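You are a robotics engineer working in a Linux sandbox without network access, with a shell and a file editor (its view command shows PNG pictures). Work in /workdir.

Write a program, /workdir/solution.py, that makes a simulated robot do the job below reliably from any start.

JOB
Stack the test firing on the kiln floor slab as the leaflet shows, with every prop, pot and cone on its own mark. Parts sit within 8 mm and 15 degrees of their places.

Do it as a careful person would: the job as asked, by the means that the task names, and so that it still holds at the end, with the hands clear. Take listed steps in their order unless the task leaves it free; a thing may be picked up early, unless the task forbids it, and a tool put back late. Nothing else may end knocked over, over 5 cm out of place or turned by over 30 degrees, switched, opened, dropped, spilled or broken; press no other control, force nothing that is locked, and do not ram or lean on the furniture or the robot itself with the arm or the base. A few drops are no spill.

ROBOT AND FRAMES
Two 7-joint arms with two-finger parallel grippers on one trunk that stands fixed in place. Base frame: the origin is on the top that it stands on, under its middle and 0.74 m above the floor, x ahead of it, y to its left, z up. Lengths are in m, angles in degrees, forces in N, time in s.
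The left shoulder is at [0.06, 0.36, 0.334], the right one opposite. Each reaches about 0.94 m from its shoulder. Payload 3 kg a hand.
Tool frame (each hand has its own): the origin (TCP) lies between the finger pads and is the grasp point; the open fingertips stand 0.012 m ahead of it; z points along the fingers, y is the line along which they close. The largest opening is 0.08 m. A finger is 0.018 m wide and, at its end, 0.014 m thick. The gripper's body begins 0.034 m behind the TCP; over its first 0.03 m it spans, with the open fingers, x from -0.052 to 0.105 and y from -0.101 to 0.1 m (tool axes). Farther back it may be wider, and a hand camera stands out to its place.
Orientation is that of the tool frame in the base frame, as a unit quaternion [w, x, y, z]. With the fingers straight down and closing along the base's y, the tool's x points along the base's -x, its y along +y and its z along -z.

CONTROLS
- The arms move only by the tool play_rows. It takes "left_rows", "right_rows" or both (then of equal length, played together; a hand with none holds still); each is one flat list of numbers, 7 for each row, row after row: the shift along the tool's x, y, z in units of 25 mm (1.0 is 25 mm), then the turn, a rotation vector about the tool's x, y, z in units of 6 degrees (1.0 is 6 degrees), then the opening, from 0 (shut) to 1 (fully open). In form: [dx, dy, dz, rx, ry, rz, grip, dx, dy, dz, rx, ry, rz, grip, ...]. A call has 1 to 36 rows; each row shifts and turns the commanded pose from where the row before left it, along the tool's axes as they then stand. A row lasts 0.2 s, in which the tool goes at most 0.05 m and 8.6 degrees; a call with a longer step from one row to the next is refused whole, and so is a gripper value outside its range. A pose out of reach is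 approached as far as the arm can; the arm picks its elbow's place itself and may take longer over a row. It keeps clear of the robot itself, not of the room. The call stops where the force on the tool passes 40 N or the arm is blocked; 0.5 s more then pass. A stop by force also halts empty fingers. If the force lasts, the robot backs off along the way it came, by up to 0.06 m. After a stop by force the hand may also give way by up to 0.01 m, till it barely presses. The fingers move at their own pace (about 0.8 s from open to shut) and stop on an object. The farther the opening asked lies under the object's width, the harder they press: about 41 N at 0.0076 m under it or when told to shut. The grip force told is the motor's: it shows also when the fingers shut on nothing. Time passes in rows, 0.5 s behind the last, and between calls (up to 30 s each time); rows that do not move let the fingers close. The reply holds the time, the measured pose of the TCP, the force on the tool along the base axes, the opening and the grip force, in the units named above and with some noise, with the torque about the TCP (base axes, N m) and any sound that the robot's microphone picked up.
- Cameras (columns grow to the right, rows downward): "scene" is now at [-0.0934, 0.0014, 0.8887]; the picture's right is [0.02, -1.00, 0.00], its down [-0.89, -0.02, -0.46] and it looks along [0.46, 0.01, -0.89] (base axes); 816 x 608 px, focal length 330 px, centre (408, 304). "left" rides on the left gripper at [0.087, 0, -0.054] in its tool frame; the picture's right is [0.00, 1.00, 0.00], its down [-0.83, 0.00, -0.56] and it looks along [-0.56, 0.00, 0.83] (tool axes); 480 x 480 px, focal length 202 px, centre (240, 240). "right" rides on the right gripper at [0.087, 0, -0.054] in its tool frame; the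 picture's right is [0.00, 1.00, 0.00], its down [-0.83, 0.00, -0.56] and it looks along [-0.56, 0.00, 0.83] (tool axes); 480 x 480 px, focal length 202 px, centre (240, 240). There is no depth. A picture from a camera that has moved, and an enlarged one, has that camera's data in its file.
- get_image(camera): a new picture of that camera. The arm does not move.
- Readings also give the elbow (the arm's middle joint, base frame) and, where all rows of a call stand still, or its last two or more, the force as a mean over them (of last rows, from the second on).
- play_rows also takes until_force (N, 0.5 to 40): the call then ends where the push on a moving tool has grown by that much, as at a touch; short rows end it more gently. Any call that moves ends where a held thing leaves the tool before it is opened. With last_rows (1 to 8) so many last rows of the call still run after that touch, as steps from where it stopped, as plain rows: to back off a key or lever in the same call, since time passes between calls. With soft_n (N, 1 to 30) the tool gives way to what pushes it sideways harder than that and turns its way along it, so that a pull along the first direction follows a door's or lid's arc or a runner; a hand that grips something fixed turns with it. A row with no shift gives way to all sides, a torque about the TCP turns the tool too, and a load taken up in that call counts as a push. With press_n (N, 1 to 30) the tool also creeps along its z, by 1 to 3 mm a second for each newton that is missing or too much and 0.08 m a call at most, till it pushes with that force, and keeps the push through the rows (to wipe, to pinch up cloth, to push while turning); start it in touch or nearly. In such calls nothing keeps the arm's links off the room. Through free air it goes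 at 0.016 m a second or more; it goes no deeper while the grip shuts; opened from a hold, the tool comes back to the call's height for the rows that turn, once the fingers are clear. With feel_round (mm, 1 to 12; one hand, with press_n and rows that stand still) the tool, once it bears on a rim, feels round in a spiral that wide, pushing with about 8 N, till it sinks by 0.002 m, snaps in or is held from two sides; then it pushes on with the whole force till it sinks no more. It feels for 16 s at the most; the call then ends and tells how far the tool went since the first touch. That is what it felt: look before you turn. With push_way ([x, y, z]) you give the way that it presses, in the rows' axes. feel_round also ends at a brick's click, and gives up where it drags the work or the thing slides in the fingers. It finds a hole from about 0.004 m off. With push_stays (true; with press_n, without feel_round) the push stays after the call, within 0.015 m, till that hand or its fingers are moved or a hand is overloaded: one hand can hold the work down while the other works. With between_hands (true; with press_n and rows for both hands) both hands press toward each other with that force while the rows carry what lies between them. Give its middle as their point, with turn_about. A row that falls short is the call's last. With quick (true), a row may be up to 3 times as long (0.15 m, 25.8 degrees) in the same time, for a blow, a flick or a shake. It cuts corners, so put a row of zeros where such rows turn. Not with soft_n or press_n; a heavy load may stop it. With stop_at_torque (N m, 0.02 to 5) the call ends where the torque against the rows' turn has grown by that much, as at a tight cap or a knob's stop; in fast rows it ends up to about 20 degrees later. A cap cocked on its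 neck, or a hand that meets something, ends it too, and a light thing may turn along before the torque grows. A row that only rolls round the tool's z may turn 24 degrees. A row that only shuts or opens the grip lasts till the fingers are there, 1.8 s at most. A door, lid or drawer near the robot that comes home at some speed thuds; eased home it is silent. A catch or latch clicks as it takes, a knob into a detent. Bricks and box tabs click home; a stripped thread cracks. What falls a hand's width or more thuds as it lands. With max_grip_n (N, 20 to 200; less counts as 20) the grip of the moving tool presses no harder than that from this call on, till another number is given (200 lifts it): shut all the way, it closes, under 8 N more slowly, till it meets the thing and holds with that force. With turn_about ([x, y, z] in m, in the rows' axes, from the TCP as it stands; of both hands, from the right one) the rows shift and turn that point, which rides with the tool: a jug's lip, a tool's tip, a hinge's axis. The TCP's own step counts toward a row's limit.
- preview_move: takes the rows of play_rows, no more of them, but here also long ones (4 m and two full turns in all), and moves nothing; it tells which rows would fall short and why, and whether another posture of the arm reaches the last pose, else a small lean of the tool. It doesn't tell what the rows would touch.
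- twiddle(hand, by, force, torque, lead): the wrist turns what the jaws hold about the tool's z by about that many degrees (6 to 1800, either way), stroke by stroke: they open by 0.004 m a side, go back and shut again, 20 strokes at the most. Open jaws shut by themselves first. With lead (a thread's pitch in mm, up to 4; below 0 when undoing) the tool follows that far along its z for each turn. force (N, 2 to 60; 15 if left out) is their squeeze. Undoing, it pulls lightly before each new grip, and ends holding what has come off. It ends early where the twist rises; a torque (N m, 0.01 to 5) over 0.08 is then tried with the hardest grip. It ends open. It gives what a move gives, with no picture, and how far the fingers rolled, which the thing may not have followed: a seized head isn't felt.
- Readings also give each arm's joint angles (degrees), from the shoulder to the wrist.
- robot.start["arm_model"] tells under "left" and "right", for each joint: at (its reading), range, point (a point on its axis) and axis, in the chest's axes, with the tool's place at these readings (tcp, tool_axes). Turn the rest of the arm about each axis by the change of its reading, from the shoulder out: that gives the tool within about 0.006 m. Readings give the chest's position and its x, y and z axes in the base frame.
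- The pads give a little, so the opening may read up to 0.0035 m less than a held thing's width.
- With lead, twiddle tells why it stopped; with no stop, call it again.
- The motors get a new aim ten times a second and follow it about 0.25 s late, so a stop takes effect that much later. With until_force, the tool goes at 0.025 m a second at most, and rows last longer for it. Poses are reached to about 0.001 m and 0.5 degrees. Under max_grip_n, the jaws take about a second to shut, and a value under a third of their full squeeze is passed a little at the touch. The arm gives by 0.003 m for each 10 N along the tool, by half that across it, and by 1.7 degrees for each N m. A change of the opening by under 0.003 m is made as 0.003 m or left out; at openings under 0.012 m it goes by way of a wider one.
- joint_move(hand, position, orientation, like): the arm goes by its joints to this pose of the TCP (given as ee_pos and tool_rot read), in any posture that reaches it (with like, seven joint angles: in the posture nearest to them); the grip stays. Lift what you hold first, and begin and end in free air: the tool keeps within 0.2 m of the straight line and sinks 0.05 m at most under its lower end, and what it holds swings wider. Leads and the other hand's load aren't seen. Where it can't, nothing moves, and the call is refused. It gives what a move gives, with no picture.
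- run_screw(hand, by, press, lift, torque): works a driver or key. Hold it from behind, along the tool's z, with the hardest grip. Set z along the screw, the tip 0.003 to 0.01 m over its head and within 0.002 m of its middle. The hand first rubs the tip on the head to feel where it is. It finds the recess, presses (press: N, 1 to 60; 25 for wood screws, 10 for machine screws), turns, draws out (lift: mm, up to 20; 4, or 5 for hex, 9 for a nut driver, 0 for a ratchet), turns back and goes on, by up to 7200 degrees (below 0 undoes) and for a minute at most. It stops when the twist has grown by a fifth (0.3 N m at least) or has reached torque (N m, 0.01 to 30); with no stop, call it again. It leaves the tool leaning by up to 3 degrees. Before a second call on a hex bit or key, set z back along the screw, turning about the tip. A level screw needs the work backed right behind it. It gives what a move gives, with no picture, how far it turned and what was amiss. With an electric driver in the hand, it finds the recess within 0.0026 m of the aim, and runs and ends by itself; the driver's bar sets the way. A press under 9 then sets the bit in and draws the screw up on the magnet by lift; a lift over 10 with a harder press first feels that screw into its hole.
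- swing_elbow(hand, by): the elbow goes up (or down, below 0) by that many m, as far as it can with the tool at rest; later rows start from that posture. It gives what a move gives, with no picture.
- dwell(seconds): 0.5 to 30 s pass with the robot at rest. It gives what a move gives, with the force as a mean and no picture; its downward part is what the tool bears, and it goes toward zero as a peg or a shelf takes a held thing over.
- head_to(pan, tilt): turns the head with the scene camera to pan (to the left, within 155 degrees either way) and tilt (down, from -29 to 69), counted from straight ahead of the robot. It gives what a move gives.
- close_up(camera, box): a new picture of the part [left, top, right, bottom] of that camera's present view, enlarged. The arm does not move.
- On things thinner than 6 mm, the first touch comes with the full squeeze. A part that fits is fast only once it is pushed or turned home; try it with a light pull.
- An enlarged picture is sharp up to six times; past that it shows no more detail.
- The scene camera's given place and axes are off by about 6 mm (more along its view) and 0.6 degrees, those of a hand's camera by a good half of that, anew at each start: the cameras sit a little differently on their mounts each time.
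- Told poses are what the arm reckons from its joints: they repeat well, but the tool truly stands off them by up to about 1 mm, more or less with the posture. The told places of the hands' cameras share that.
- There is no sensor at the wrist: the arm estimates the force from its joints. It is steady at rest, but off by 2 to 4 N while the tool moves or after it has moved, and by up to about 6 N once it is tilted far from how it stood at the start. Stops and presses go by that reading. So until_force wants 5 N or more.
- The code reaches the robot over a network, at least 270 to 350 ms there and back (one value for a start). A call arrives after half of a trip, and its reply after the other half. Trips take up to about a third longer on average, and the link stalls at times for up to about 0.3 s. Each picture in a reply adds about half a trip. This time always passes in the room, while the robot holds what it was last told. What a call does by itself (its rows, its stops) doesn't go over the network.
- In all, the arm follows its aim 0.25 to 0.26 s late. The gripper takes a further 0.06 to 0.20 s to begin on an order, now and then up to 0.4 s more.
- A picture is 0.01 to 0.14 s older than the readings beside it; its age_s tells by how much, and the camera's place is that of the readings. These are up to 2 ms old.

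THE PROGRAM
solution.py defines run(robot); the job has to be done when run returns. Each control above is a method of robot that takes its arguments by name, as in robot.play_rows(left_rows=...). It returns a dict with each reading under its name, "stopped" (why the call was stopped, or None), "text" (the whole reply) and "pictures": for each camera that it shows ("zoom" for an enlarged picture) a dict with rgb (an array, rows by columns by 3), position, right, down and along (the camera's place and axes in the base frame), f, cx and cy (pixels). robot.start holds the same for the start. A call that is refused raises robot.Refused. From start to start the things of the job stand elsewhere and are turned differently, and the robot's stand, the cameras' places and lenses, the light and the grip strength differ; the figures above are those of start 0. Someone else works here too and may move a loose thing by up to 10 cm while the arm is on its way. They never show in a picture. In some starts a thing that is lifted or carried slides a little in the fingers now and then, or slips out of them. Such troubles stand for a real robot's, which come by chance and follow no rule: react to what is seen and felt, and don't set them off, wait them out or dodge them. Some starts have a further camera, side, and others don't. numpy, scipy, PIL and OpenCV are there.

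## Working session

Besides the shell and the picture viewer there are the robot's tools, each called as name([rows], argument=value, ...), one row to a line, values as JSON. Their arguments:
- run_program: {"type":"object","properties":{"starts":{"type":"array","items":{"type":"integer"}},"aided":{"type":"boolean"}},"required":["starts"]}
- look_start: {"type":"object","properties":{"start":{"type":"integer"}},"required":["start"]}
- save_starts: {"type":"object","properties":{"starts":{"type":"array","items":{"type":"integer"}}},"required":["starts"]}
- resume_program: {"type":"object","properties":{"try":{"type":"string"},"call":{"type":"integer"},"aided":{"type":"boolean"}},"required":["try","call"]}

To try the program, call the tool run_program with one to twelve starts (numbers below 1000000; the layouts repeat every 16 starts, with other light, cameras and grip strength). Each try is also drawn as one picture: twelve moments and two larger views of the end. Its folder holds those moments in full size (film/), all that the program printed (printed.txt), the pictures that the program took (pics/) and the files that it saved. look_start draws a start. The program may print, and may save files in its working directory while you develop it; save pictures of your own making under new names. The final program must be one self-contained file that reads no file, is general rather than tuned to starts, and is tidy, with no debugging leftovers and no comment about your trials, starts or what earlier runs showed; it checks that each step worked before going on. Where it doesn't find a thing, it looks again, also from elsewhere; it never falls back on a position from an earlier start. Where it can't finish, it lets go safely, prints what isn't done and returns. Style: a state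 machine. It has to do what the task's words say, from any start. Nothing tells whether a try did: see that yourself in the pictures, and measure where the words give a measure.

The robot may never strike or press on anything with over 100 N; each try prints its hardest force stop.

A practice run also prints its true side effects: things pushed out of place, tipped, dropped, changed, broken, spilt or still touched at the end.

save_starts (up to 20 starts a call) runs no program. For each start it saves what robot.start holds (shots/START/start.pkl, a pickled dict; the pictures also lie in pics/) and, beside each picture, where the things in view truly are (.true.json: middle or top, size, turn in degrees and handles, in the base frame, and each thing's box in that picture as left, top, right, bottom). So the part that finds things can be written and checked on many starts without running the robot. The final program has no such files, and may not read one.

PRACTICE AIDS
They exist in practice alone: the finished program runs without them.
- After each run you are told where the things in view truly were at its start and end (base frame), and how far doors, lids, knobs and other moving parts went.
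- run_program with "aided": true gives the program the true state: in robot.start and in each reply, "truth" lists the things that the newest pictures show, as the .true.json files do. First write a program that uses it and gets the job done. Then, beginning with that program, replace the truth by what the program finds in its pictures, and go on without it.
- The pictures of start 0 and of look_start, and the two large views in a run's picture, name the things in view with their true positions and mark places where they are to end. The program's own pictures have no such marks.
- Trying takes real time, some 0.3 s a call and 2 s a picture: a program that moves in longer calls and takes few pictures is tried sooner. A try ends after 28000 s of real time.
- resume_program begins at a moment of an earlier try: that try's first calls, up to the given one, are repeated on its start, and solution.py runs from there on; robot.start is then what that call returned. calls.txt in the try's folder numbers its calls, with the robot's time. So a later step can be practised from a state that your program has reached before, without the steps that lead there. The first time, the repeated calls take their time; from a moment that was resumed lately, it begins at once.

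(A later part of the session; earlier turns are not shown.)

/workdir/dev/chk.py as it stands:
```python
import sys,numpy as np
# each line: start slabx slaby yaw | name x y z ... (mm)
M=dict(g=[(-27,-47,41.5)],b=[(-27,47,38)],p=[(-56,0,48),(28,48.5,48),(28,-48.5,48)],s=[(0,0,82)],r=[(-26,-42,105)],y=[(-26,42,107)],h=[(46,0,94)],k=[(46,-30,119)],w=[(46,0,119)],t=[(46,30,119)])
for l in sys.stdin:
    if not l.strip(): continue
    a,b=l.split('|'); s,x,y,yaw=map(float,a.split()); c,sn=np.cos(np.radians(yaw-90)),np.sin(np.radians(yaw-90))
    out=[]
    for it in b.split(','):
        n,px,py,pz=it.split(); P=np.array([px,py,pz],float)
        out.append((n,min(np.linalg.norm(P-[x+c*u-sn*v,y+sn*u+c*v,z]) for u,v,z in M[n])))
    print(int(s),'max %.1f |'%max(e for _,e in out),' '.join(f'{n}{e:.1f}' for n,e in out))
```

run_program(starts=[11200,11217,11234,11251,11268,11285])

```text
start 11200: the program ran to its end; ended at 620 s after 378 calls; force stops 0; side effects: none; picture: runs/032_start11200/film.png
truly, at the start (base frame, m): kiln floor slab middle [0.362, 0.088, 0.009], turned 47.0 degrees; kiln prop middle [0.419, -0.195, 0.03], turned -84.0 degrees; kiln prop middle [0.343, -0.194, 0.039], turned -57.0 degrees; kiln prop middle [0.486, -0.135, 0.03], turned 128.0 degrees; round kiln shelf middle [0.186, -0.1, 0.033], turned 42.0 degrees; green bud vase middle [0.718, 0.126, 0.024], turned -117.0 degrees; blue test beaker middle [0.477, -0.044, 0.02], turned -62.0 degrees; red thumb pot middle [0.665, 0.331, 0.019], turned -37.0 degrees; yellow brush jar middle [0.57, -0.024, 0.021], turned -94.0 degrees; cone holder middle [0.534, 0.337, 0.017], turned 126.0 degrees; pink firing cone middle [0.616, 0.13, 0.037], turned 46.0 degrees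; white firing cone middle [0.654, 0.169, 0.037], turned 46.0 degrees; teal firing cone middle [0.578, 0.09, 0.037], turned 46.0 degrees; test ware board middle [0.543, 0.199, 0.005], turned 46.0 degrees; firing leaflet middle [0.196, 0.225, 0.133], turned 45.0 degrees; yellow painting shirt middle [0.559, 0.544, 0.033], its own corners (two of the hem, then the upper outer ends) [[0.625, 0.491, 0.002], [0.566, 0.531, 0.001], [0.597, 0.645, 0.001], [0.549, 0.449, 0.001]], the middle of its top edge [0.516, 0.624, 0.002], 21% lying open
truly, at the end (base frame, m): kiln floor slab middle [0.362, 0.088, 0.009], turned 47.0 degrees; kiln prop middle [0.349, 0.034, 0.048], turned -72.0 degrees; kiln prop middle [0.319, 0.126, 0.048], turned 67.0 degrees; round kiln shelf middle [0.363, 0.088, 0.082], turned 47.0 degrees; green bud vase middle [0.31, 0.072, 0.042], turned -133.0 degrees; blue test beaker middle [0.374, 0.141, 0.038], turned -63.0 degrees; red thumb pot middle [0.315, 0.075, 0.105], turned -7.0 degrees; yellow brush jar middle [0.372, 0.137, 0.107], turned -170.0 degrees; cone holder middle [0.396, 0.057, 0.094], turned 47.0 degrees; pink firing cone middle [0.375, 0.035, 0.119], turned 31.0 degrees; white firing cone middle [0.395, 0.057, 0.119], turned -149.0 degrees; teal firing cone middle [0.417, 0.079, 0.119], turned 31.0 degrees; yellow painting shirt middle [0.559, 0.544, 0.033], its own corners (two of the hem, then the upper outer ends) [[0.625, 0.491, 0.002], [0.566, 0.531, 0.001], [0.597, 0.645, 0.001], [0.549, 0.449, 0.001]], the middle of its top edge [0.516, 0.624, 0.002], 21% lying open
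The test firing is stacked.

start 11217: the program ran to its end; ended at 643 s after 387 calls; force stops 0; side effects: none; picture: runs/032_start11217/film.png
truly, at the start (base frame, m): kiln floor slab middle [0.46, 0.008, 0.009], turned 81.0 degrees; kiln prop middle [0.626, -0.379, 0.03], turned 9.0 degrees; kiln prop middle [0.623, 0.041, 0.03], turned 109.0 degrees; kiln prop middle [0.67, -0.263, 0.03], turned 146.0 degrees; round kiln shelf middle [0.458, -0.24, 0.033], turned 90.0 degrees; green bud vase middle [0.277, 0.316, 0.024], turned -67.0 degrees; blue test beaker middle [0.669, 0.24, 0.02], turned 113.0 degrees; red thumb pot middle [0.64, 0.104, 0.019], turned -177.0 degrees; yellow brush jar middle [0.435, 0.32, 0.03], turned -70.0 degrees; cone holder middle [0.639, -0.056, 0.008], turned 160.0 degrees; pink firing cone middle [0.6, 0.24, 0.037], turned 90.0 degrees; white firing cone middle [0.6, 0.295, 0.037], turned 90.0 degrees; teal firing cone middle [0.6, 0.185, 0.037], turned 90.0 degrees; kiln furniture board middle [0.5, -0.24, 0.015], turned 90.0 degrees; test ware board middle [0.5, 0.24, 0.005], turned 90.0 degrees; firing leaflet middle [0.229, -0.003, 0.133], turned 93.0 degrees
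truly, at the end (base frame, m): kiln floor slab middle [0.46, 0.008, 0.009], turned 81.0 degrees; kiln prop middle [0.48, -0.044, 0.048], turned -6.0 degrees; kiln prop middle [0.404, 0.016, 0.048], turned 109.0 degrees; kiln prop middle [0.495, 0.051, 0.048], turned 145.0 degrees; round kiln shelf middle [0.461, 0.009, 0.082], turned 81.0 degrees; green bud vase middle [0.426, -0.035, 0.042], turned -157.0 degrees; blue test beaker middle [0.441, 0.058, 0.038], turned -7.0 degrees; red thumb pot middle [0.429, -0.028, 0.105], turned -162.0 degrees; yellow brush jar middle [0.442, 0.055, 0.107], turned -115.0 degrees; cone holder middle [0.506, 0.002, 0.094], turned 81.0 degrees; pink firing cone middle [0.502, -0.027, 0.119], turned 61.0 degrees; white firing cone middle [0.506, 0.003, 0.119], turned 44.0 degrees; teal firing cone middle [0.511, 0.032, 0.119], turned 90.0 degrees
The test firing is stacked.

start 11234: the program ran to its end; ended at 615 s after 388 calls; force stops 0; side effects: none; picture: runs/032_start11234/film.png
truly, at the start (base frame, m): kiln floor slab middle [0.452, 0.016, 0.009], turned 87.0 degrees; kiln prop middle [0.677, -0.121, 0.03], turned -143.0 degrees; kiln prop middle [0.633, -0.018, 0.03], turned 106.0 degrees; kiln prop middle [0.671, -0.227, 0.03], turned -127.0 degrees; round kiln shelf middle [0.456, -0.239, 0.033], turned 91.0 degrees; green bud vase middle [0.561, 0.374, 0.024], turned 137.0 degrees; blue test beaker middle [0.573, 0.291, 0.029], turned -167.0 degrees; red thumb pot middle [0.396, 0.253, 0.028], turned -61.0 degrees; yellow brush jar middle [0.41, 0.431, 0.021], turned -84.0 degrees; cone holder middle [0.582, 0.211, 0.017], turned -90.0 degrees; pink firing cone middle [0.617, 0.233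, 0.037], turned 91.0 degrees; white firing cone middle [0.616, 0.288, 0.037], turned 91.0 degrees; teal firing cone middle [0.618, 0.178, 0.037], turned 91.0 degrees; test ware board middle [0.517, 0.231, 0.005], turned 91.0 degrees; kiln furniture board middle [0.498, -0.238, 0.015], turned 91.0 degrees; yellow painting shirt middle [0.261, 0.48, 0.033], its own corners (two of the hem, then the upper outer ends) [[0.345, 0.489, 0.002], [0.275, 0.476, 0.001], [0.216, 0.578, 0.001], [0.321, 0.406, 0.001]], the middle of its top edge [0.174, 0.506, 0.002], 21% lying open
truly, at the end (base frame, m): kiln floor slab middle [0.452, 0.016, 0.009], turned 87.0 degrees; kiln prop middle [0.481, 0.064, 0.048], turned -143.0 degrees; kiln prop middle [0.395, 0.02, 0.048], turned 165.0 degrees; kiln prop middle [0.477, -0.033, 0.048], turned -97.0 degrees; round kiln shelf middle [0.452, 0.016, 0.082], turned 88.0 degrees; green bud vase middle [0.422, -0.03, 0.042], turned 61.0 degrees; blue test beaker middle [0.427, 0.064, 0.038], turned 103.0 degrees; red thumb pot middle [0.424, -0.025, 0.105], turned 29.0 degrees; yellow brush jar middle [0.428, 0.058, 0.107], turned -83.0 degrees; cone holder middle [0.498, 0.014, 0.094], turned 88.0 degrees; pink firing cone middle [0.497, -0.016, 0.119], turned 137.0 degrees; white firing cone middle [0.498, 0.013, 0.119], turned 116.0 degrees; teal firing cone middle [0.499, 0.043, 0.119], turned 1.0 degrees
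The test firing is stacked.

start 11251: the program ran to its end; ended at 615 s after 393 calls; force stops 0; side effects: none; picture: runs/032_start11251/film.png
truly, at the start (base frame, m): kiln floor slab middle [0.45, 0.023, 0.009], turned 88.0 degrees; kiln prop middle [0.612, -0.359, 0.03], turned -161.0 degrees; kiln prop middle [0.689, -0.156, 0.03], turned -64.0 degrees; kiln prop middle [0.635, -0.203, 0.039], turned 127.0 degrees; round kiln shelf middle [0.47, -0.231, 0.033], turned 91.0 degrees; green bud vase middle [0.647, 0.068, 0.024], turned 33.0 degrees; blue test beaker middle [0.612, -0.03, 0.02], turned -133.0 degrees; red thumb pot middle [0.469, 0.408, 0.019], turned 52.0 degrees; yellow brush jar middle [0.666, 0.352, 0.021], turned 29.0 degrees; cone holder middle [0.357, 0.276, 0.017], turned -73.0 degrees; pink firing cone middle [0.588, 0.243, 0.037], turned 90.0 degrees; white firing cone middle [0.587, 0.298, 0.037], turned 90.0 degrees; teal firing cone middle [0.588, 0.188, 0.037], turned 90.0 degrees; test ware board middle [0.488, 0.242, 0.005], turned 90.0 degrees; kiln furniture board middle [0.512, -0.23, 0.015], turned 91.0 degrees
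truly, at the end (base frame, m): kiln floor slab middle [0.45, 0.023, 0.009], turned 88.0 degrees; kiln prop middle [0.475, -0.026, 0.048], turned 94.0 degrees; kiln prop middle [0.48, 0.071, 0.048], turned 26.0 degrees; kiln prop middle [0.393, 0.025, 0.048], turned -173.0 degrees; round kiln shelf middle [0.451, 0.023, 0.082], turned 88.0 degrees; green bud vase middle [0.421, -0.022, 0.042], turned -58.0 degrees; blue test beaker middle [0.425, 0.071, 0.038], turned 151.0 degrees; red thumb pot middle [0.422, -0.017, 0.105], turned -82.0 degrees; yellow brush jar middle [0.426, 0.068, 0.107], turned 5.0 degrees; cone holder middle [0.496, 0.022, 0.094], turned 87.0 degrees; pink firing cone middle [0.494, -0.008, 0.119], turned 90.0 degrees; white firing cone middle [0.495, 0.022, 0.119], turned 30.0 degrees; teal firing cone middle [0.497, 0.052, 0.119], turned 89.0 degrees
The test firing is stacked.

start 11268: the program ran to its end; ended at 760 s after 447 calls; force stops 0; side effects: none; picture: runs/032_start11268/film.png
truly, at the start (base frame, m): kiln floor slab middle [0.455, -0.014, 0.009], turned 82.0 degrees; kiln prop middle [0.678, -0.223, 0.03], turned -99.0 degrees; kiln prop middle [0.632, -0.12, 0.03], turned -37.0 degrees; kiln prop middle [0.689, -0.16, 0.03], turned 85.0 degrees; round kiln shelf middle [0.466, -0.252, 0.033], turned 90.0 degrees; green bud vase middle [0.586, 0.402, 0.016], turned 7.0 degrees; blue test beaker middle [0.645, -0.061, 0.02], turned -74.0 degrees; red thumb pot middle [0.344, 0.303, 0.016], turned 84.0 degrees; yellow brush jar middle [0.443, 0.233, 0.03], turned -72.0 degrees; cone holder middle [0.616, 0.06, 0.008], turned -150.0 degrees; pink firing cone middle [0.625, 0.251, 0.037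], turned 94.0 degrees; white firing cone middle [0.621, 0.306, 0.037], turned 94.0 degrees; teal firing cone middle [0.629, 0.196, 0.037], turned 94.0 degrees; kiln furniture board middle [0.508, -0.252, 0.015], turned 90.0 degrees; test ware board middle [0.526, 0.244, 0.005], turned 94.0 degrees; firing leaflet middle [0.235, -0.001, 0.133], turned 91.0 degrees
truly, at the end (base frame, m): kiln floor slab middle [0.455, -0.014, 0.009], turned 82.0 degrees; kiln prop middle [0.475, -0.067, 0.048], turned -69.0 degrees; kiln prop middle [0.401, -0.006, 0.048], turned -172.0 degrees; kiln prop middle [0.489, 0.029, 0.048], turned 85.0 degrees; round kiln shelf middle [0.457, -0.013, 0.082], turned 82.0 degrees; green bud vase middle [0.423, -0.057, 0.042], turned -157.0 degrees; blue test beaker middle [0.436, 0.035, 0.038], turned -14.0 degrees; red thumb pot middle [0.425, -0.051, 0.105], turned 115.0 degrees; yellow brush jar middle [0.437, 0.032, 0.107], turned 33.0 degrees; cone holder middle [0.503, -0.021, 0.094], turned 82.0 degrees; pink firing cone middle [0.498, -0.051, 0.119], turned 64.0 degrees; white firing cone middle [0.503, -0.022, 0.119], turned 64.0 degrees; teal firing cone middle [0.507, 0.009, 0.119], turned 49.0 degrees
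The test firing is stacked.

start 11285: the program ran to its end; ended at 660 s after 401 calls; force stops 0; side effects: none; picture: runs/032_start11285/film.png
truly, at the start (base frame, m): kiln floor slab middle [0.468, 0.002, 0.009], turned 79.0 degrees; kiln prop middle [0.671, -0.255, 0.03], turned 170.0 degrees; kiln prop middle [0.631, 0.078, 0.03], turned -90.0 degrees; kiln prop middle [0.653, -0.025, 0.03], turned -84.0 degrees; round kiln shelf middle [0.45, -0.249, 0.033], turned 92.0 degrees; green bud vase middle [0.435, 0.152, 0.033], turned -65.0 degrees; blue test beaker middle [0.657, -0.086, 0.02], turned 91.0 degrees; red thumb pot middle [0.343, 0.356, 0.019], turned -58.0 degrees; yellow brush jar middle [0.694, 0.134, 0.015], turned 89.0 degrees; cone holder middle [0.537, 0.181, 0.017], turned -99.0 degrees; pink firing cone middle [0.611, 0.234, 0.037], turned 89.0 degrees; white firing cone middle [0.612, 0.289, 0.037], turned 89.0 degrees; teal firing cone middle [0.609, 0.179, 0.037], turned 89.0 degrees; test ware board middle [0.511, 0.237, 0.005], turned 89.0 degrees; kiln furniture board middle [0.492, -0.248, 0.015], turned 92.0 degrees; firing leaflet middle [0.237, -0.019, 0.133], turned 90.0 degrees
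truly, at the end (base frame, m): kiln floor slab middle [0.468, 0.002, 0.009], turned 79.0 degrees; kiln prop middle [0.487, -0.051, 0.048], turned 81.0 degrees; kiln prop middle [0.413, 0.012, 0.048], turned -166.0 degrees; kiln prop middle [0.505, 0.044, 0.048], turned 6.0 degrees; round kiln shelf middle [0.469, 0.002, 0.082], turned 79.0 degrees; green bud vase middle [0.434, -0.04, 0.042], turned -50.0 degrees; blue test beaker middle [0.451, 0.052, 0.038], turned 168.0 degrees; red thumb pot middle [0.437, -0.034, 0.105], turned -58.0 degrees; yellow brush jar middle [0.452, 0.049, 0.107], turned 127.0 degrees; cone holder middle [0.515, -0.005, 0.094], turned 79.0 degrees; pink firing cone middle [0.509, -0.035, 0.119], turned 59.0 degrees; white firing cone middle [0.515, -0.006, 0.119], turned 60.0 degrees; teal firing cone middle [0.52, 0.024, 0.119], turned -76.0 degrees
The test firing is stacked.
```

```bash
cd /workdir && python3 dev/chk.py <<EOF
11200 362 88 47 | p 349 34 48, p 319 126 48, s 363 88 82, g 310 72 42, b 374 141 38, r 315 75 105, y 372 137 107, h 396 57 94, k 375 35 119, w 395 57 119, t 417 79 119
11217 460 8 81 | p 480 -44 48, p 404 16 48, p 495 51 48, s 461 9 82, g 426 -35 42, b 441 58 38, r 429 -28 105, y 442 55 107, h 506 2 94, k 502 -27 119, w 506 3 119, t 511 32 119
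11234 452 16 87 | p 481 64 48, p 395 20 48, p 477 -33 48, s 452 16 82, g 422 -30 42, b 427 64 38, r 424 -25 105, y 428 58 107, h 498 14 94, k 497 -16 119, w 498 13 119, t 499 43 119
11251 450 23 88 | p 475 -26 48, p 480 71 48, p 393 25 48, s 451 23 82, g 421 -22 42, b 425 71 38, r 422 -17 105, y 426 68 107, h 496 22 94, k 494 -8 119, w 495 22 119, t 497 52 119
11268 455 -14 82 | p 475 -67 48, p 401 -6 48, p 489 29 48, s 457 -13 82, g 423 -57 42, b 436 35 38, r 425 -51 105, y 437 32 107, h 503 -21 94, k 498 -51 119, w 503 -22 119, t 507 9 119
11285 468 2 79 | p 487 -51 48, p 413 12 48, p 505 44 48, s 469 2 82, g 434 -40 42, b 451 52 38, r 437 -34 105, y 452 49 107, h 515 -5 94, k 509 -35 119, w 515 -6 119, t 520 24 119
EOF
```

```text
11200 max 2.1 | p0.7 p2.1 s1.0 g0.5 b0.4 r0.7 y0.7 h0.5 k0.4 w0.7 t1.0
11217 max 2.3 | p0.3 p1.0 p0.6 s1.4 g0.9 b0.7 r1.9 y1.8 h1.3 k2.2 w2.3 t1.8
11234 max 1.8 | p1.8 p1.5 p1.0 s0.0 g0.9 b0.6 r0.4 y1.3 h0.4 k0.7 w0.6 t0.7
11251 max 2.2 | p1.4 p0.6 p1.0 s1.0 g1.2 b0.4 r1.2 y2.2 h0.6 k1.1 w1.1 t0.6
11268 max 2.9 | p1.5 p1.5 p1.2 s2.2 g1.4 b1.8 r1.9 y2.1 h2.5 k1.9 w2.9 t2.3
11285 max 2.6 | p0.8 p0.7 p0.4 s1.0 g1.9 b1.4 r2.6 y1.7 h2.6 k2.0 w2.0 t1.7
```

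run_program(starts=[11302,11319,11336,11353,11370])

```text
start 11302: the program ran to its end; ended at 617 s after 378 calls; force stops 0; side effects: none; picture: runs/033_start11302/film.png
truly, at the start (base frame, m): kiln floor slab middle [0.47, -0.026, 0.009], turned 84.0 degrees; kiln prop middle [0.621, -0.372, 0.013], turned -176.0 degrees; kiln prop middle [0.614, -0.44, 0.03], turned -122.0 degrees; kiln prop middle [0.614, -0.09, 0.03], turned 6.0 degrees; round kiln shelf middle [0.452, -0.239, 0.033], turned 91.0 degrees; green bud vase middle [0.382, 0.237, 0.033], turned 13.0 degrees; blue test beaker middle [0.621, 0.003, 0.02], turned 30.0 degrees; red thumb pot middle [0.456, 0.402, 0.019], turned -123.0 degrees; yellow brush jar middle [0.628, 0.063, 0.021], turned -40.0 degrees; cone holder middle [0.552, 0.234, 0.017], turned 92.0 degrees; pink firing cone middle [0.612, 0.236, 0.037], turned 92.0 degrees; white firing cone middle [0.609, 0.291, 0.037], turned 92.0 degrees; teal firing cone middle [0.614, 0.181, 0.037], turned 92.0 degrees; kiln furniture board middle [0.494, -0.239, 0.015], turned 91.0 degrees; test ware board middle [0.512, 0.232, 0.005], turned 92.0 degrees; firing leaflet middle [0.223, -0.02, 0.133], turned 95.0 degrees
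truly, at the end (base frame, m): kiln floor slab middle [0.47, -0.026, 0.009], turned 84.0 degrees; kiln prop middle [0.502, 0.019, 0.048], turned -76.0 degrees; kiln prop middle [0.493, -0.078, 0.048], turned 133.0 degrees; kiln prop middle [0.414, -0.021, 0.048], turned -100.0 degrees; round kiln shelf middle [0.471, -0.026, 0.082], turned 84.0 degrees; green bud vase middle [0.438, -0.07, 0.042], turned -125.0 degrees; blue test beaker middle [0.448, 0.023, 0.038], turned -76.0 degrees; red thumb pot middle [0.44, -0.064, 0.105], turned 55.0 degrees; yellow brush jar middle [0.449, 0.019, 0.107], turned -99.0 degrees; cone holder middle [0.517, -0.03, 0.094], turned 84.0 degrees; pink firing cone middle [0.514, -0.06, 0.119], turned 62.0 degrees; white firing cone middle [0.517, -0.031, 0.119], turned 48.0 degrees; teal firing cone middle [0.52, -0.001, 0.119], turned 63.0 degrees
The test firing is stacked.

start 11319: the program ran to its end; ended at 762 s after 447 calls; force stops 0; side effects: none; picture: runs/033_start11319/film.png
truly, at the start (base frame, m): kiln floor slab middle [0.45, 0.008, 0.009], turned 96.0 degrees; kiln prop middle [0.564, -0.216, 0.039], turned -71.0 degrees; kiln prop middle [0.613, -0.415, 0.03], turned -36.0 degrees; kiln prop middle [0.671, -0.272, 0.03], turned -55.0 degrees; round kiln shelf middle [0.45, -0.23, 0.033], turned 92.0 degrees; green bud vase middle [0.675, 0.286, 0.024], turned 95.0 degrees; blue test beaker middle [0.413, 0.405, 0.02], turned -132.0 degrees; red thumb pot middle [0.671, 0.178, 0.016], turned -92.0 degrees; yellow brush jar middle [0.308, 0.302, 0.015], turned -75.0 degrees; cone holder middle [0.454, 0.281, 0.017], turned -152.0 degrees; pink firing cone middle [0.59, 0.243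, 0.037], turned 90.0 degrees; white firing cone middle [0.59, 0.298, 0.037], turned 90.0 degrees; teal firing cone middle [0.59, 0.188, 0.037], turned 90.0 degrees; test ware board middle [0.49, 0.243, 0.005], turned 90.0 degrees; kiln furniture board middle [0.492, -0.228, 0.015], turned 92.0 degrees; firing leaflet middle [0.223, 0.023, 0.133], turned 89.0 degrees
truly, at the end (base frame, m): kiln floor slab middle [0.45, 0.008, 0.009], turned 96.0 degrees; kiln prop middle [0.395, 0.003, 0.048], turned 169.0 degrees; kiln prop middle [0.482, -0.037, 0.048], turned -21.0 degrees; kiln prop middle [0.473, 0.059, 0.048], turned -55.0 degrees; round kiln shelf middle [0.451, 0.008, 0.082], turned 96.0 degrees; green bud vase middle [0.427, -0.042, 0.042], turned 140.0 degrees; blue test beaker middle [0.418, 0.052, 0.038], turned -133.0 degrees; red thumb pot middle [0.428, -0.035, 0.105], turned 121.0 degrees; yellow brush jar middle [0.421, 0.047, 0.107], turned 140.0 degrees; cone holder middle [0.496, 0.013, 0.094], turned 96.0 degrees; pink firing cone middle [0.5, -0.018, 0.119], turned 30.0 degrees; white firing cone middle [0.496, 0.012, 0.119], turned 50.0 degrees; teal firing cone middle [0.493, 0.042, 0.119], turned 90.0 degrees
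The test firing is stacked.

start 11336: the program ran to its end; ended at 574 s after 365 calls; force stops 0; side effects: none; picture: runs/033_start11336/film.png
truly, at the start (base frame, m): kiln floor slab middle [0.471, 0.001, 0.009], turned 94.0 degrees; kiln prop middle [0.609, -0.237, 0.039], turned -176.0 degrees; kiln prop middle [0.573, -0.404, 0.03], turned 31.0 degrees; kiln prop middle [0.678, -0.108, 0.03], turned 56.0 degrees; round kiln shelf middle [0.458, -0.229, 0.033], turned 86.0 degrees; green bud vase middle [0.441, 0.277, 0.033], turned -139.0 degrees; blue test beaker middle [0.651, -0.004, 0.02], turned -61.0 degrees; red thumb pot middle [0.396, 0.181, 0.028], turned -72.0 degrees; yellow brush jar middle [0.625, 0.096, 0.021], turned 149.0 degrees; cone holder middle [0.521, 0.185, 0.017], turned -12.0 degrees; pink firing cone middle [0.592, 0.257, 0.037], turned 89.0 degrees; white firing cone middle [0.593, 0.312, 0.037], turned 89.0 degrees; teal firing cone middle [0.591, 0.202, 0.037], turned 89.0 degrees; test ware board middle [0.492, 0.259, 0.005], turned 89.0 degrees; kiln furniture board middle [0.5, -0.231, 0.015], turned 86.0 degrees; yellow painting shirt middle [0.261, 0.48, 0.033], its own corners (two of the hem, then the upper outer ends) [[0.345, 0.49, 0.002], [0.275, 0.476, 0.001], [0.216, 0.578, 0.001], [0.321, 0.406, 0.001]], the middle of its top edge [0.174, 0.506, 0.002], 21% lying open
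truly, at the end (base frame, m): kiln floor slab middle [0.471, 0.001, 0.009], turned 94.0 degrees; kiln prop middle [0.503, -0.045, 0.048], turned -29.0 degrees; kiln prop middle [0.415, -0.002, 0.048], turned -168.0 degrees; round kiln shelf middle [0.472, 0.002, 0.082], turned 94.0 degrees; green bud vase middle [0.448, -0.047, 0.042], turned -139.0 degrees; blue test beaker middle [0.441, 0.047, 0.038], turned -166.0 degrees; red thumb pot middle [0.449, -0.042, 0.105], turned 18.0 degrees; yellow brush jar middle [0.443, 0.041, 0.107], turned 0.0 degrees; cone holder middle [0.518, 0.005, 0.094], turned 94.0 degrees; pink firing cone middle [0.52, -0.025, 0.119], turned 73.0 degrees; white firing cone middle [0.518, 0.006, 0.119], turned 74.0 degrees; teal firing cone middle [0.516, 0.035, 0.119], turned 43.0 degrees
The test firing is stacked.

start 11353: the program ran to its end; ended at 748 s after 446 calls; force stops 0; side effects: none; picture: runs/033_start11353/film.png
truly, at the start (base frame, m): kiln floor slab middle [0.455, 0.025, 0.009], turned 98.0 degrees; kiln prop middle [0.595, -0.381, 0.03], turned -49.0 degrees; kiln prop middle [0.669, -0.413, 0.03], turned 22.0 degrees; kiln prop middle [0.612, -0.229, 0.039], turned -83.0 degrees; round kiln shelf middle [0.458, -0.24, 0.033], turned 90.0 degrees; green bud vase middle [0.591, 0.401, 0.016], turned 2.0 degrees; blue test beaker middle [0.463, 0.257, 0.029], turned -149.0 degrees; red thumb pot middle [0.609, -0.008, 0.019], turned 125.0 degrees; yellow brush jar middle [0.699, 0.193, 0.015], turned 82.0 degrees; cone holder middle [0.661, 0.304, 0.014], turned 104.0 degrees; pink firing cone middle [0.616, 0.249, 0.037], turned 91.0 degrees; white firing cone middle [0.615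, 0.304, 0.037], turned 91.0 degrees; teal firing cone middle [0.616, 0.194, 0.037], turned 91.0 degrees; test ware board middle [0.516, 0.248, 0.005], turned 91.0 degrees; kiln furniture board middle [0.5, -0.24, 0.015], turned 90.0 degrees; yellow painting shirt middle [0.261, 0.48, 0.033], its own corners (two of the hem, then the upper outer ends) [[0.345, 0.49, 0.002], [0.275, 0.476, 0.001], [0.216, 0.578, 0.001], [0.321, 0.406, 0.001]], the middle of its top edge [0.174, 0.506, 0.002], 21% lying open
truly, at the end (base frame, m): kiln floor slab middle [0.455, 0.025, 0.009], turned 98.0 degrees; kiln prop middle [0.475, 0.077, 0.048], turned -49.0 degrees; kiln prop middle [0.49, -0.02, 0.048], turned 81.0 degrees; kiln prop middle [0.4, 0.016, 0.048], turned 82.0 degrees; round kiln shelf middle [0.455, 0.026, 0.082], turned 98.0 degrees; green bud vase middle [0.435, -0.025, 0.042], turned 95.0 degrees; blue test beaker middle [0.421, 0.067, 0.038], turned 121.0 degrees; red thumb pot middle [0.435, -0.018, 0.105], turned 126.0 degrees; yellow brush jar middle [0.424, 0.064, 0.107], turned -106.0 degrees; cone holder middle [0.501, 0.029, 0.094], turned 96.0 degrees; pink firing cone middle [0.504, -0.001, 0.119], turned 31.0 degrees; white firing cone middle [0.501, 0.029, 0.119], turned -44.0 degrees; teal firing cone middle [0.498, 0.059, 0.119], turned 150.0 degrees
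The test firing is stacked.

start 11370: the program ran to its end; ended at 665 s after 415 calls; force stops 0; side effects: none; picture: runs/033_start11370/film.png
truly, at the start (base frame, m): kiln floor slab middle [0.422, 0.079, 0.009], turned 96.0 degrees; kiln prop middle [0.575, -0.348, 0.03], turned -153.0 degrees; kiln prop middle [0.624, -0.141, 0.03], turned -127.0 degrees; kiln prop middle [0.622, -0.24, 0.03], turned -15.0 degrees; round kiln shelf middle [0.402, -0.199, 0.033], turned 88.0 degrees; green bud vase middle [0.499, 0.309, 0.033], turned 122.0 degrees; blue test beaker middle [0.472, 0.246, 0.029], turned 164.0 degrees; red thumb pot middle [0.627, 0.352, 0.019], turned 29.0 degrees; yellow brush jar middle [0.23, 0.35, 0.021], turned -123.0 degrees; cone holder middle [0.582, 0.045, 0.008], turned -32.0 degrees; pink firing cone middle [0.55, 0.29, 0.037], turned 90.0 degrees; white firing cone middle [0.55, 0.345, 0.037], turned 90.0 degrees; teal firing cone middle [0.55, 0.235, 0.037], turned 90.0 degrees; kiln furniture board middle [0.444, -0.2, 0.015], turned 88.0 degrees; test ware board middle [0.45, 0.29, 0.005], turned 90.0 degrees; firing leaflet middle [0.176, 0.049, 0.133], turned 87.0 degrees
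truly, at the end (base frame, m): kiln floor slab middle [0.422, 0.079, 0.009], turned 96.0 degrees; kiln prop middle [0.455, 0.034, 0.048], turned -107.0 degrees; kiln prop middle [0.368, 0.073, 0.048], turned 172.0 degrees; round kiln shelf middle [0.423, 0.081, 0.082], turned 95.0 degrees; green bud vase middle [0.4, 0.03, 0.042], turned -88.0 degrees; blue test beaker middle [0.39, 0.124, 0.038], turned 89.0 degrees; red thumb pot middle [0.4, 0.036, 0.105], turned 70.0 degrees; yellow brush jar middle [0.392, 0.12, 0.107], turned -169.0 degrees; cone holder middle [0.468, 0.084, 0.094], turned 95.0 degrees; pink firing cone middle [0.471, 0.055, 0.119], turned 59.0 degrees; white firing cone middle [0.468, 0.084, 0.119], turned 59.0 degrees; teal firing cone middle [0.466, 0.115, 0.119], turned 90.0 degrees
The test firing is stacked.
```

```bash
cd /workdir && python3 dev/chk.py <<EOF
11302 470 -26 84 | p 502 19 48, p 493 -78 48, p 414 -21 48, s 471 -26 82, g 438 -70 42, b 448 23 38, r 440 -64 105, y 449 19 107, h 517 -30 94, k 514 -60 119, w 517 -31 119, t 520 -1 119
11319 450 8 96 | p 395 3 48, p 482 -37 48, p 473 59 48, s 451 8 82, g 427 -42 42, b 418 52 38, r 428 -35 105, y 421 47 107, h 496 13 94, k 500 -18 119, w 496 12 119, t 493 42 119
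11336 471 1 94 | p 503 -45 48, p 415 -2 48, s 472 2 82, g 448 -47 42, b 441 47 38, r 449 -42 105, y 443 41 107, h 518 5 94, k 520 -25 119, w 518 6 119, t 516 35 119
11353 455 25 98 | p 475 77 48, p 490 -20 48, p 400 16 48, s 455 26 82, g 435 -25 42, b 421 67 38, r 435 -18 105, y 424 64 107, h 501 29 94, k 504 -1 119, w 501 29 119, t 498 59 119
11370 422 79 96 | p 455 34 48, p 368 73 48, s 423 81 82, g 400 30 42, b 390 124 38, r 400 36 105, y 392 120 107, h 468 84 94, k 471 55 119, w 468 84 119, t 466 115 119
EOF
```

```text
11302 max 1.5 | p1.0 p0.9 p0.9 s1.0 g0.6 b0.6 r1.1 y0.7 h1.5 k1.5 w1.3 t1.1
11319 max 1.6 | p1.1 p1.0 p0.3 s1.0 g1.3 b0.2 r1.6 y1.2 h0.3 k1.5 w0.8 t0.8
11336 max 2.1 | p0.8 p0.9 s1.4 g1.1 b1.0 r1.2 y0.9 h1.4 k1.2 w2.1 t1.5
11353 max 2.8 | p1.0 p1.0 p1.3 s1.0 g0.6 b1.1 r2.2 y1.2 h2.4 k2.8 w2.4 t2.7
11370 max 2.2 | p0.3 p1.7 s2.2 g0.8 b1.1 r1.6 y2.0 h0.3 k1.0 w0.3 t1.9
```

run_program(starts=[11387,11404,11421,11438,11455])

```text
start 11387: the program ran to its end; ended at 820 s after 497 calls; force stops 0; side effects: none; picture: runs/034_start11387/film.png
truly, at the start (base frame, m): kiln floor slab middle [0.449, 0.116, 0.009], turned 88.0 degrees; kiln prop middle [0.674, -0.14, 0.03], turned -153.0 degrees; kiln prop middle [0.648, -0.012, 0.03], turned -38.0 degrees; kiln prop middle [0.611, -0.284, 0.03], turned 100.0 degrees; round kiln shelf middle [0.458, -0.14, 0.033], turned 90.0 degrees; green bud vase middle [0.384, 0.364, 0.033], turned 56.0 degrees; blue test beaker middle [0.662, 0.248, 0.02], turned 152.0 degrees; red thumb pot middle [0.66, 0.399, 0.019], turned -72.0 degrees; yellow brush jar middle [0.321, 0.434, 0.021], turned -29.0 degrees; cone holder middle [0.651, 0.101, 0.008], turned -64.0 degrees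; pink firing cone middle [0.612, 0.376, 0.037], turned 98.0 degrees; white firing cone middle [0.604, 0.431, 0.037], turned 98.0 degrees; teal firing cone middle [0.619, 0.322, 0.037], turned 98.0 degrees; test ware board middle [0.513, 0.362, 0.005], turned 98.0 degrees; kiln furniture board middle [0.5, -0.14, 0.015], turned 90.0 degrees; firing leaflet middle [0.228, 0.115, 0.133], turned 89.0 degrees
truly, at the end (base frame, m): kiln floor slab middle [0.449, 0.116, 0.009], turned 88.0 degrees; kiln prop middle [0.479, 0.164, 0.048], turned -64.0 degrees; kiln prop middle [0.393, 0.118, 0.048], turned 7.0 degrees; kiln prop middle [0.476, 0.068, 0.048], turned 146.0 degrees; round kiln shelf middle [0.45, 0.118, 0.082], turned 88.0 degrees; green bud vase middle [0.421, 0.07, 0.042], turned -4.0 degrees; blue test beaker middle [0.424, 0.165, 0.038], turned 153.0 degrees; red thumb pot middle [0.422, 0.076, 0.105], turned -57.0 degrees; yellow brush jar middle [0.426, 0.161, 0.107], turned 124.0 degrees; cone holder middle [0.495, 0.116, 0.094], turned 88.0 degrees; pink firing cone middle [0.494, 0.087, 0.119], turned 127.0 degrees; white firing cone middle [0.495, 0.116, 0.119], turned 113.0 degrees; teal firing cone middle [0.497, 0.146, 0.119], turned -37.0 degrees; test ware board middle [0.513, 0.362, 0.005], turned 98.0 degrees
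Setback: stopped in row 4 (right hand): the held thing left the tool; the commanded pose is now the measured one
Setback: stopped in row 4 (left hand): the held thing left the tool; the commanded pose is now the measured one
The test firing is stacked.

start 11404: the program ran to its end; ended at 572 s after 357 calls; force stops 0; side effects: none; picture: runs/034_start11404/film.png
truly, at the start (base frame, m): kiln floor slab middle [0.454, 0.024, 0.009], turned 84.0 degrees; kiln prop middle [0.694, 0.079, 0.03], turned -170.0 degrees; kiln prop middle [0.592, -0.435, 0.03], turned 157.0 degrees; kiln prop middle [0.437, -0.42, 0.03], turned -75.0 degrees; round kiln shelf middle [0.478, -0.226, 0.033], turned 99.0 degrees; green bud vase middle [0.526, 0.187, 0.033], turned 129.0 degrees; blue test beaker middle [0.437, 0.381, 0.02], turned -163.0 degrees; red thumb pot middle [0.597, 0.468, 0.019], turned -160.0 degrees; yellow brush jar middle [0.411, 0.435, 0.021], turned -94.0 degrees; cone holder middle [0.66, 0.178, 0.008], turned 94.0 degrees; pink firing cone middle [0.6, 0.24, 0.037], turned 90.0 degrees; white firing cone middle [0.6, 0.295, 0.037], turned 90.0 degrees; teal firing cone middle [0.6, 0.185, 0.037], turned 90.0 degrees; kiln furniture board middle [0.519, -0.22, 0.015], turned 99.0 degrees; test ware board middle [0.5, 0.24, 0.005], turned 90.0 degrees; yellow painting shirt middle [0.261, 0.48, 0.033], its own corners (two of the hem, then the upper outer ends) [[0.345, 0.49, 0.002], [0.275, 0.476, 0.001], [0.216, 0.578, 0.001], [0.321, 0.406, 0.001]], the middle of its top edge [0.174, 0.506, 0.002], 21% lying open
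truly, at the end (base frame, m): kiln floor slab middle [0.454, 0.024, 0.009], turned 84.0 degrees; kiln prop middle [0.4, 0.03, 0.048], turned -141.0 degrees; kiln prop middle [0.477, -0.028, 0.048], turned 172.0 degrees; kiln prop middle [0.487, 0.069, 0.048], turned -73.0 degrees; round kiln shelf middle [0.456, 0.024, 0.082], turned 83.0 degrees; green bud vase middle [0.422, -0.019, 0.042], turned 9.0 degrees; blue test beaker middle [0.432, 0.073, 0.038], turned -164.0 degrees; red thumb pot middle [0.426, -0.014, 0.105], turned -156.0 degrees; yellow brush jar middle [0.435, 0.069, 0.107], turned -169.0 degrees; cone holder middle [0.501, 0.019, 0.094], turned 84.0 degrees; pink firing cone middle [0.498, -0.011, 0.119], turned 60.0 degrees; white firing cone middle [0.501, 0.019, 0.119], turned 121.0 degrees; teal firing cone middle [0.504, 0.049, 0.119], turned -30.0 degrees
The test firing is stacked.

start 11421: the program ran to its end; ended at 701 s after 423 calls; force stops 0; side effects: none; picture: runs/034_start11421/film.png
truly, at the start (base frame, m): kiln floor slab middle [0.467, -0.003, 0.009], turned 94.0 degrees; kiln prop middle [0.463, -0.386, 0.03], turned 34.0 degrees; kiln prop middle [0.664, 0.11, 0.03], turned -177.0 degrees; kiln prop middle [0.64, -0.2, 0.039], turned -150.0 degrees; round kiln shelf middle [0.474, -0.224, 0.033], turned 89.0 degrees; green bud vase middle [0.316, 0.269, 0.016], turned 84.0 degrees; blue test beaker middle [0.687, 0.201, 0.02], turned -51.0 degrees; red thumb pot middle [0.611, -0.081, 0.019], turned -110.0 degrees; yellow brush jar middle [0.514, 0.389, 0.021], turned 24.0 degrees; cone holder middle [0.449, 0.231, 0.017], turned -30.0 degrees; pink firing cone middle [0.6, 0.24,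 0.037], turned 90.0 degrees; white firing cone middle [0.6, 0.295, 0.037], turned 90.0 degrees; teal firing cone middle [0.6, 0.185, 0.037], turned 90.0 degrees; test ware board middle [0.5, 0.24, 0.005], turned 90.0 degrees; kiln furniture board middle [0.516, -0.225, 0.015], turned 89.0 degrees; yellow painting shirt middle [0.261, 0.48, 0.033], its own corners (two of the hem, then the upper outer ends) [[0.345, 0.49, 0.002], [0.275, 0.476, 0.001], [0.216, 0.578, 0.001], [0.321, 0.406, 0.001]], the middle of its top edge [0.174, 0.506, 0.002], 21% lying open
truly, at the end (base frame, m): kiln floor slab middle [0.467, -0.003, 0.009], turned 94.0 degrees; kiln prop middle [0.498, -0.05, 0.048], turned 34.0 degrees; kiln prop middle [0.412, -0.007, 0.048], turned 124.0 degrees; round kiln shelf middle [0.468, -0.002, 0.082], turned 93.0 degrees; green bud vase middle [0.444, -0.052, 0.042], turned 9.0 degrees; blue test beaker middle [0.438, 0.042, 0.038], turned -51.0 degrees; red thumb pot middle [0.446, -0.045, 0.105], turned -110.0 degrees; yellow brush jar middle [0.44, 0.037, 0.107], turned -81.0 degrees; cone holder middle [0.513, 0.001, 0.094], turned 93.0 degrees; pink firing cone middle [0.515, -0.029, 0.119], turned 29.0 degrees; white firing cone middle [0.513, 0.0, 0.119], turned 59.0 degrees; teal firing cone middle [0.511, 0.031, 0.119], turned 75.0 degrees
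The test firing is stacked.

start 11438: the program ran to its end; ended at 585 s after 360 calls; force stops 0; side effects: none; picture: runs/034_start11438/film.png
truly, at the start (base frame, m): kiln floor slab middle [0.461, -0.002, 0.009], turned 84.0 degrees; kiln prop middle [0.65, 0.025, 0.03], turned 91.0 degrees; kiln prop middle [0.63, 0.079, 0.03], turned 40.0 degrees; kiln prop middle [0.388, -0.4, 0.03], turned -105.0 degrees; round kiln shelf middle [0.458, -0.24, 0.033], turned 90.0 degrees; green bud vase middle [0.666, 0.266, 0.024], turned 31.0 degrees; blue test beaker middle [0.438, 0.253, 0.029], turned 33.0 degrees; red thumb pot middle [0.555, 0.267, 0.028], turned -64.0 degrees; yellow brush jar middle [0.616, 0.334, 0.03], turned -13.0 degrees; cone holder middle [0.479, 0.395, 0.008], turned -32.0 degrees; pink firing cone middle [0.6, 0.24, 0.037], turned 90.0 degrees; white firing cone middle [0.6, 0.295, 0.037], turned 90.0 degrees; teal firing cone middle [0.6, 0.185, 0.037], turned 90.0 degrees; test ware board middle [0.5, 0.24, 0.005], turned 90.0 degrees; kiln furniture board middle [0.5, -0.24, 0.015], turned 90.0 degrees; yellow painting shirt middle [0.261, 0.48, 0.033], its own corners (two of the hem, then the upper outer ends) [[0.345, 0.49, 0.002], [0.275, 0.476, 0.001], [0.216, 0.578, 0.001], [0.321, 0.406, 0.001]], the middle of its top edge [0.174, 0.506, 0.002], 21% lying open
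truly, at the end (base frame, m): kiln floor slab middle [0.461, -0.002, 0.009], turned 84.0 degrees; kiln prop middle [0.494, 0.043, 0.048], turned 136.0 degrees; kiln prop middle [0.406, 0.004, 0.048], turned 55.0 degrees; kiln prop middle [0.483, -0.053, 0.048], turned -108.0 degrees; round kiln shelf middle [0.462, -0.002, 0.082], turned 84.0 degrees; green bud vase middle [0.43, -0.046, 0.042], turned -113.0 degrees; blue test beaker middle [0.44, 0.047, 0.038], turned -72.0 degrees; red thumb pot middle [0.431, -0.041, 0.105], turned -64.0 degrees; yellow brush jar middle [0.44, 0.042, 0.107], turned -118.0 degrees; cone holder middle [0.507, -0.008, 0.094], turned 83.0 degrees; pink firing cone middle [0.504, -0.037, 0.119], turned 46.0 degrees; white firing cone middle [0.507, -0.008, 0.119], turned -76.0 degrees; teal firing cone middle [0.511, 0.022, 0.119], turned -75.0 degrees
The test firing is stacked.

start 11455: the program ran to its end; ended at 622 s after 388 calls; force stops 0; side effects: none; picture: runs/034_start11455/film.png
truly, at the start (base frame, m): kiln floor slab middle [0.47, -0.028, 0.009], turned 96.0 degrees; kiln prop middle [0.685, -0.089, 0.03], turned -18.0 degrees; kiln prop middle [0.609, -0.383, 0.03], turned -92.0 degrees; kiln prop middle [0.663, -0.254, 0.03], turned -159.0 degrees; round kiln shelf middle [0.452, -0.24, 0.033], turned 91.0 degrees; green bud vase middle [0.291, 0.358, 0.024], turned -30.0 degrees; blue test beaker middle [0.672, 0.218, 0.02], turned 15.0 degrees; red thumb pot middle [0.407, 0.302, 0.028], turned 128.0 degrees; yellow brush jar middle [0.645, 0.075, 0.021], turned -174.0 degrees; cone holder middle [0.558, 0.181, 0.017], turned -82.0 degrees; pink firing cone middle [0.6,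 0.24, 0.037], turned 90.0 degrees; white firing cone middle [0.6, 0.295, 0.037], turned 90.0 degrees; teal firing cone middle [0.6, 0.185, 0.037], turned 90.0 degrees; test ware board middle [0.5, 0.24, 0.005], turned 90.0 degrees; kiln furniture board middle [0.494, -0.239, 0.015], turned 91.0 degrees; yellow painting shirt middle [0.261, 0.48, 0.033], its own corners (two of the hem, then the upper outer ends) [[0.345, 0.49, 0.002], [0.275, 0.476, 0.001], [0.216, 0.578, 0.001], [0.321, 0.406, 0.001]], the middle of its top edge [0.174, 0.506, 0.002], 21% lying open
truly, at the end (base frame, m): kiln floor slab middle [0.47, -0.028, 0.009], turned 96.0 degrees; kiln prop middle [0.415, -0.033, 0.048], turned -167.0 degrees; kiln prop middle [0.503, -0.073, 0.048], turned -31.0 degrees; kiln prop middle [0.493, 0.023, 0.048], turned -159.0 degrees; round kiln shelf middle [0.471, -0.027, 0.082], turned 95.0 degrees; green bud vase middle [0.448, -0.077, 0.042], turned 45.0 degrees; blue test beaker middle [0.439, 0.016, 0.038], turned -104.0 degrees; red thumb pot middle [0.449, -0.07, 0.105], turned -142.0 degrees; yellow brush jar middle [0.442, 0.013, 0.107], turned 66.0 degrees; cone holder middle [0.518, -0.022, 0.094], turned 96.0 degrees; pink firing cone middle [0.521, -0.052, 0.119], turned 60.0 degrees; white firing cone middle [0.517, -0.023, 0.119], turned 91.0 degrees; teal firing cone middle [0.514, 0.007, 0.119], turned 30.0 degrees
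The test firing is stacked.
```

```bash
cd /workdir && python3 dev/chk.py <<EOF
11387 449 116 88 | p 479 164 48, p 393 118 48, p 476 68 48, s 450 118 82, g 421 70 42, b 424 165 38, r 422 76 105, y 426 161 107, h 495 116 94, k 494 87 119, w 495 116 119, t 497 146 119
11404 454 24 84 | p 400 30 48, p 477 -28 48, p 487 69 48, s 456 24 82, g 422 -19 42, b 432 73 38, r 426 -14 105, y 435 69 107, h 501 19 94, k 498 -11 119, w 501 19 119, t 504 49 119
11421 467 -3 94 | p 498 -50 48, p 412 -7 48, s 468 -2 82, g 444 -52 42, b 438 42 38, r 446 -45 105, y 440 37 107, h 513 1 94, k 515 -29 119, w 513 0 119, t 511 31 119
11438 461 -2 84 | p 494 43 48, p 406 4 48, p 483 -53 48, s 462 -2 82, g 430 -46 42, b 440 47 38, r 431 -41 105, y 440 42 107, h 507 -8 94, k 504 -37 119, w 507 -8 119, t 511 22 119
11455 470 -28 96 | p 415 -33 48, p 503 -73 48, p 493 23 48, s 471 -27 82, g 448 -77 42, b 439 16 38, r 449 -70 105, y 442 13 107, h 518 -22 94, k 521 -52 119, w 517 -23 119, t 514 7 119
EOF
cat dev/ends.py dev/slips.py; python3 dev/ends.py 032_start11200 033_start11336 033_start11370 034_start11421; python3 dev/slips.py 034_start11387; cmp solution.py dev/final_032.py && echo same
```

```text
11387 max 2.6 | p0.6 p0.1 p1.6 s2.2 g0.8 b1.1 r1.2 y2.6 h1.6 k2.6 w1.6 t1.9
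11404 max 2.5 | p1.7 p0.9 p0.3 s2.0 g1.1 b0.6 r2.5 y2.5 h1.3 k1.4 w1.3 t1.1
11421 max 2.6 | p0.7 p0.9 s1.4 g0.9 b1.2 r2.6 y1.9 h0.8 k0.7 w0.2 t0.9
11438 max 1.5 | p0.3 p0.7 p0.8 s1.0 g0.9 b1.1 r0.3 y0.7 h1.2 k0.5 w1.2 t1.5
11455 max 3.0 | p1.1 p0.3 p0.3 s1.4 g0.8 b0.8 r2.5 y3.0 h2.5 k2.4 w1.3 t1.4
import sys,glob
from PIL import Image
rs=sys.argv[1:]
o=Image.new('RGB',(400*len(rs),800))
for k,r in enumerate(rs):
    fs=sorted(glob.glob(f'runs/{r}/pics/*_zoom.png'),key=lambda f:int(f.split('/')[-1].split('_')[0]))[-2:]
    for i,f in enumerate(fs): o.paste(Image.open(f).convert('RGB').resize((400,400)),(400*k,400*i))
o.save('dev/ends.jpg',quality=85)
import sys,glob,re
from PIL import Image, ImageDraw
# a re-survey = four close_ups in a row after the calibration; show the pictures before and after it
rows=[]
for r in sys.argv[1:]:
    calls=[l.split() for l in open(f'runs/{r}/calls.txt')]
    fs=sorted(glob.glob(f'runs/{r}/pics/*_zoom.png'),key=lambda f:int(f.split('/')[-1].split('_')[0]))
    cu=[i for i,c in enumerate(calls) if c[3]=='close_up']
    quads=[k for k in range(len(cu)-15) if all(cu[k+4*q+3]-cu[k+4*q]==3 for q in range(4)) and k>20]
    print(r,len(fs),len(cu),[(k,calls[cu[k]][1]) for k in quads])
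    for k in quads:
        rows.append([(fs[j],f'{r[-4:]} t={calls[cu[j]][1]}') for j in (k-4,k-3,k+16,k+17) if j<len(fs)])
S=280
o=Image.new('RGB',(4*S,S*max(len(rows),1)))
for y,row in enumerate(rows):
    for x,(f,t) in enumerate(row):
        m=Image.open(f).convert('RGB').resize((S,S)); ImageDraw.Draw(m).text((4,4),t,fill='red'); o.paste(m,(S*x,S*y))
o.save('dev/slips.jpg',quality=85)
034_start11387 176 176 [(79, '397.9'), (135, '643.4')]
same
```

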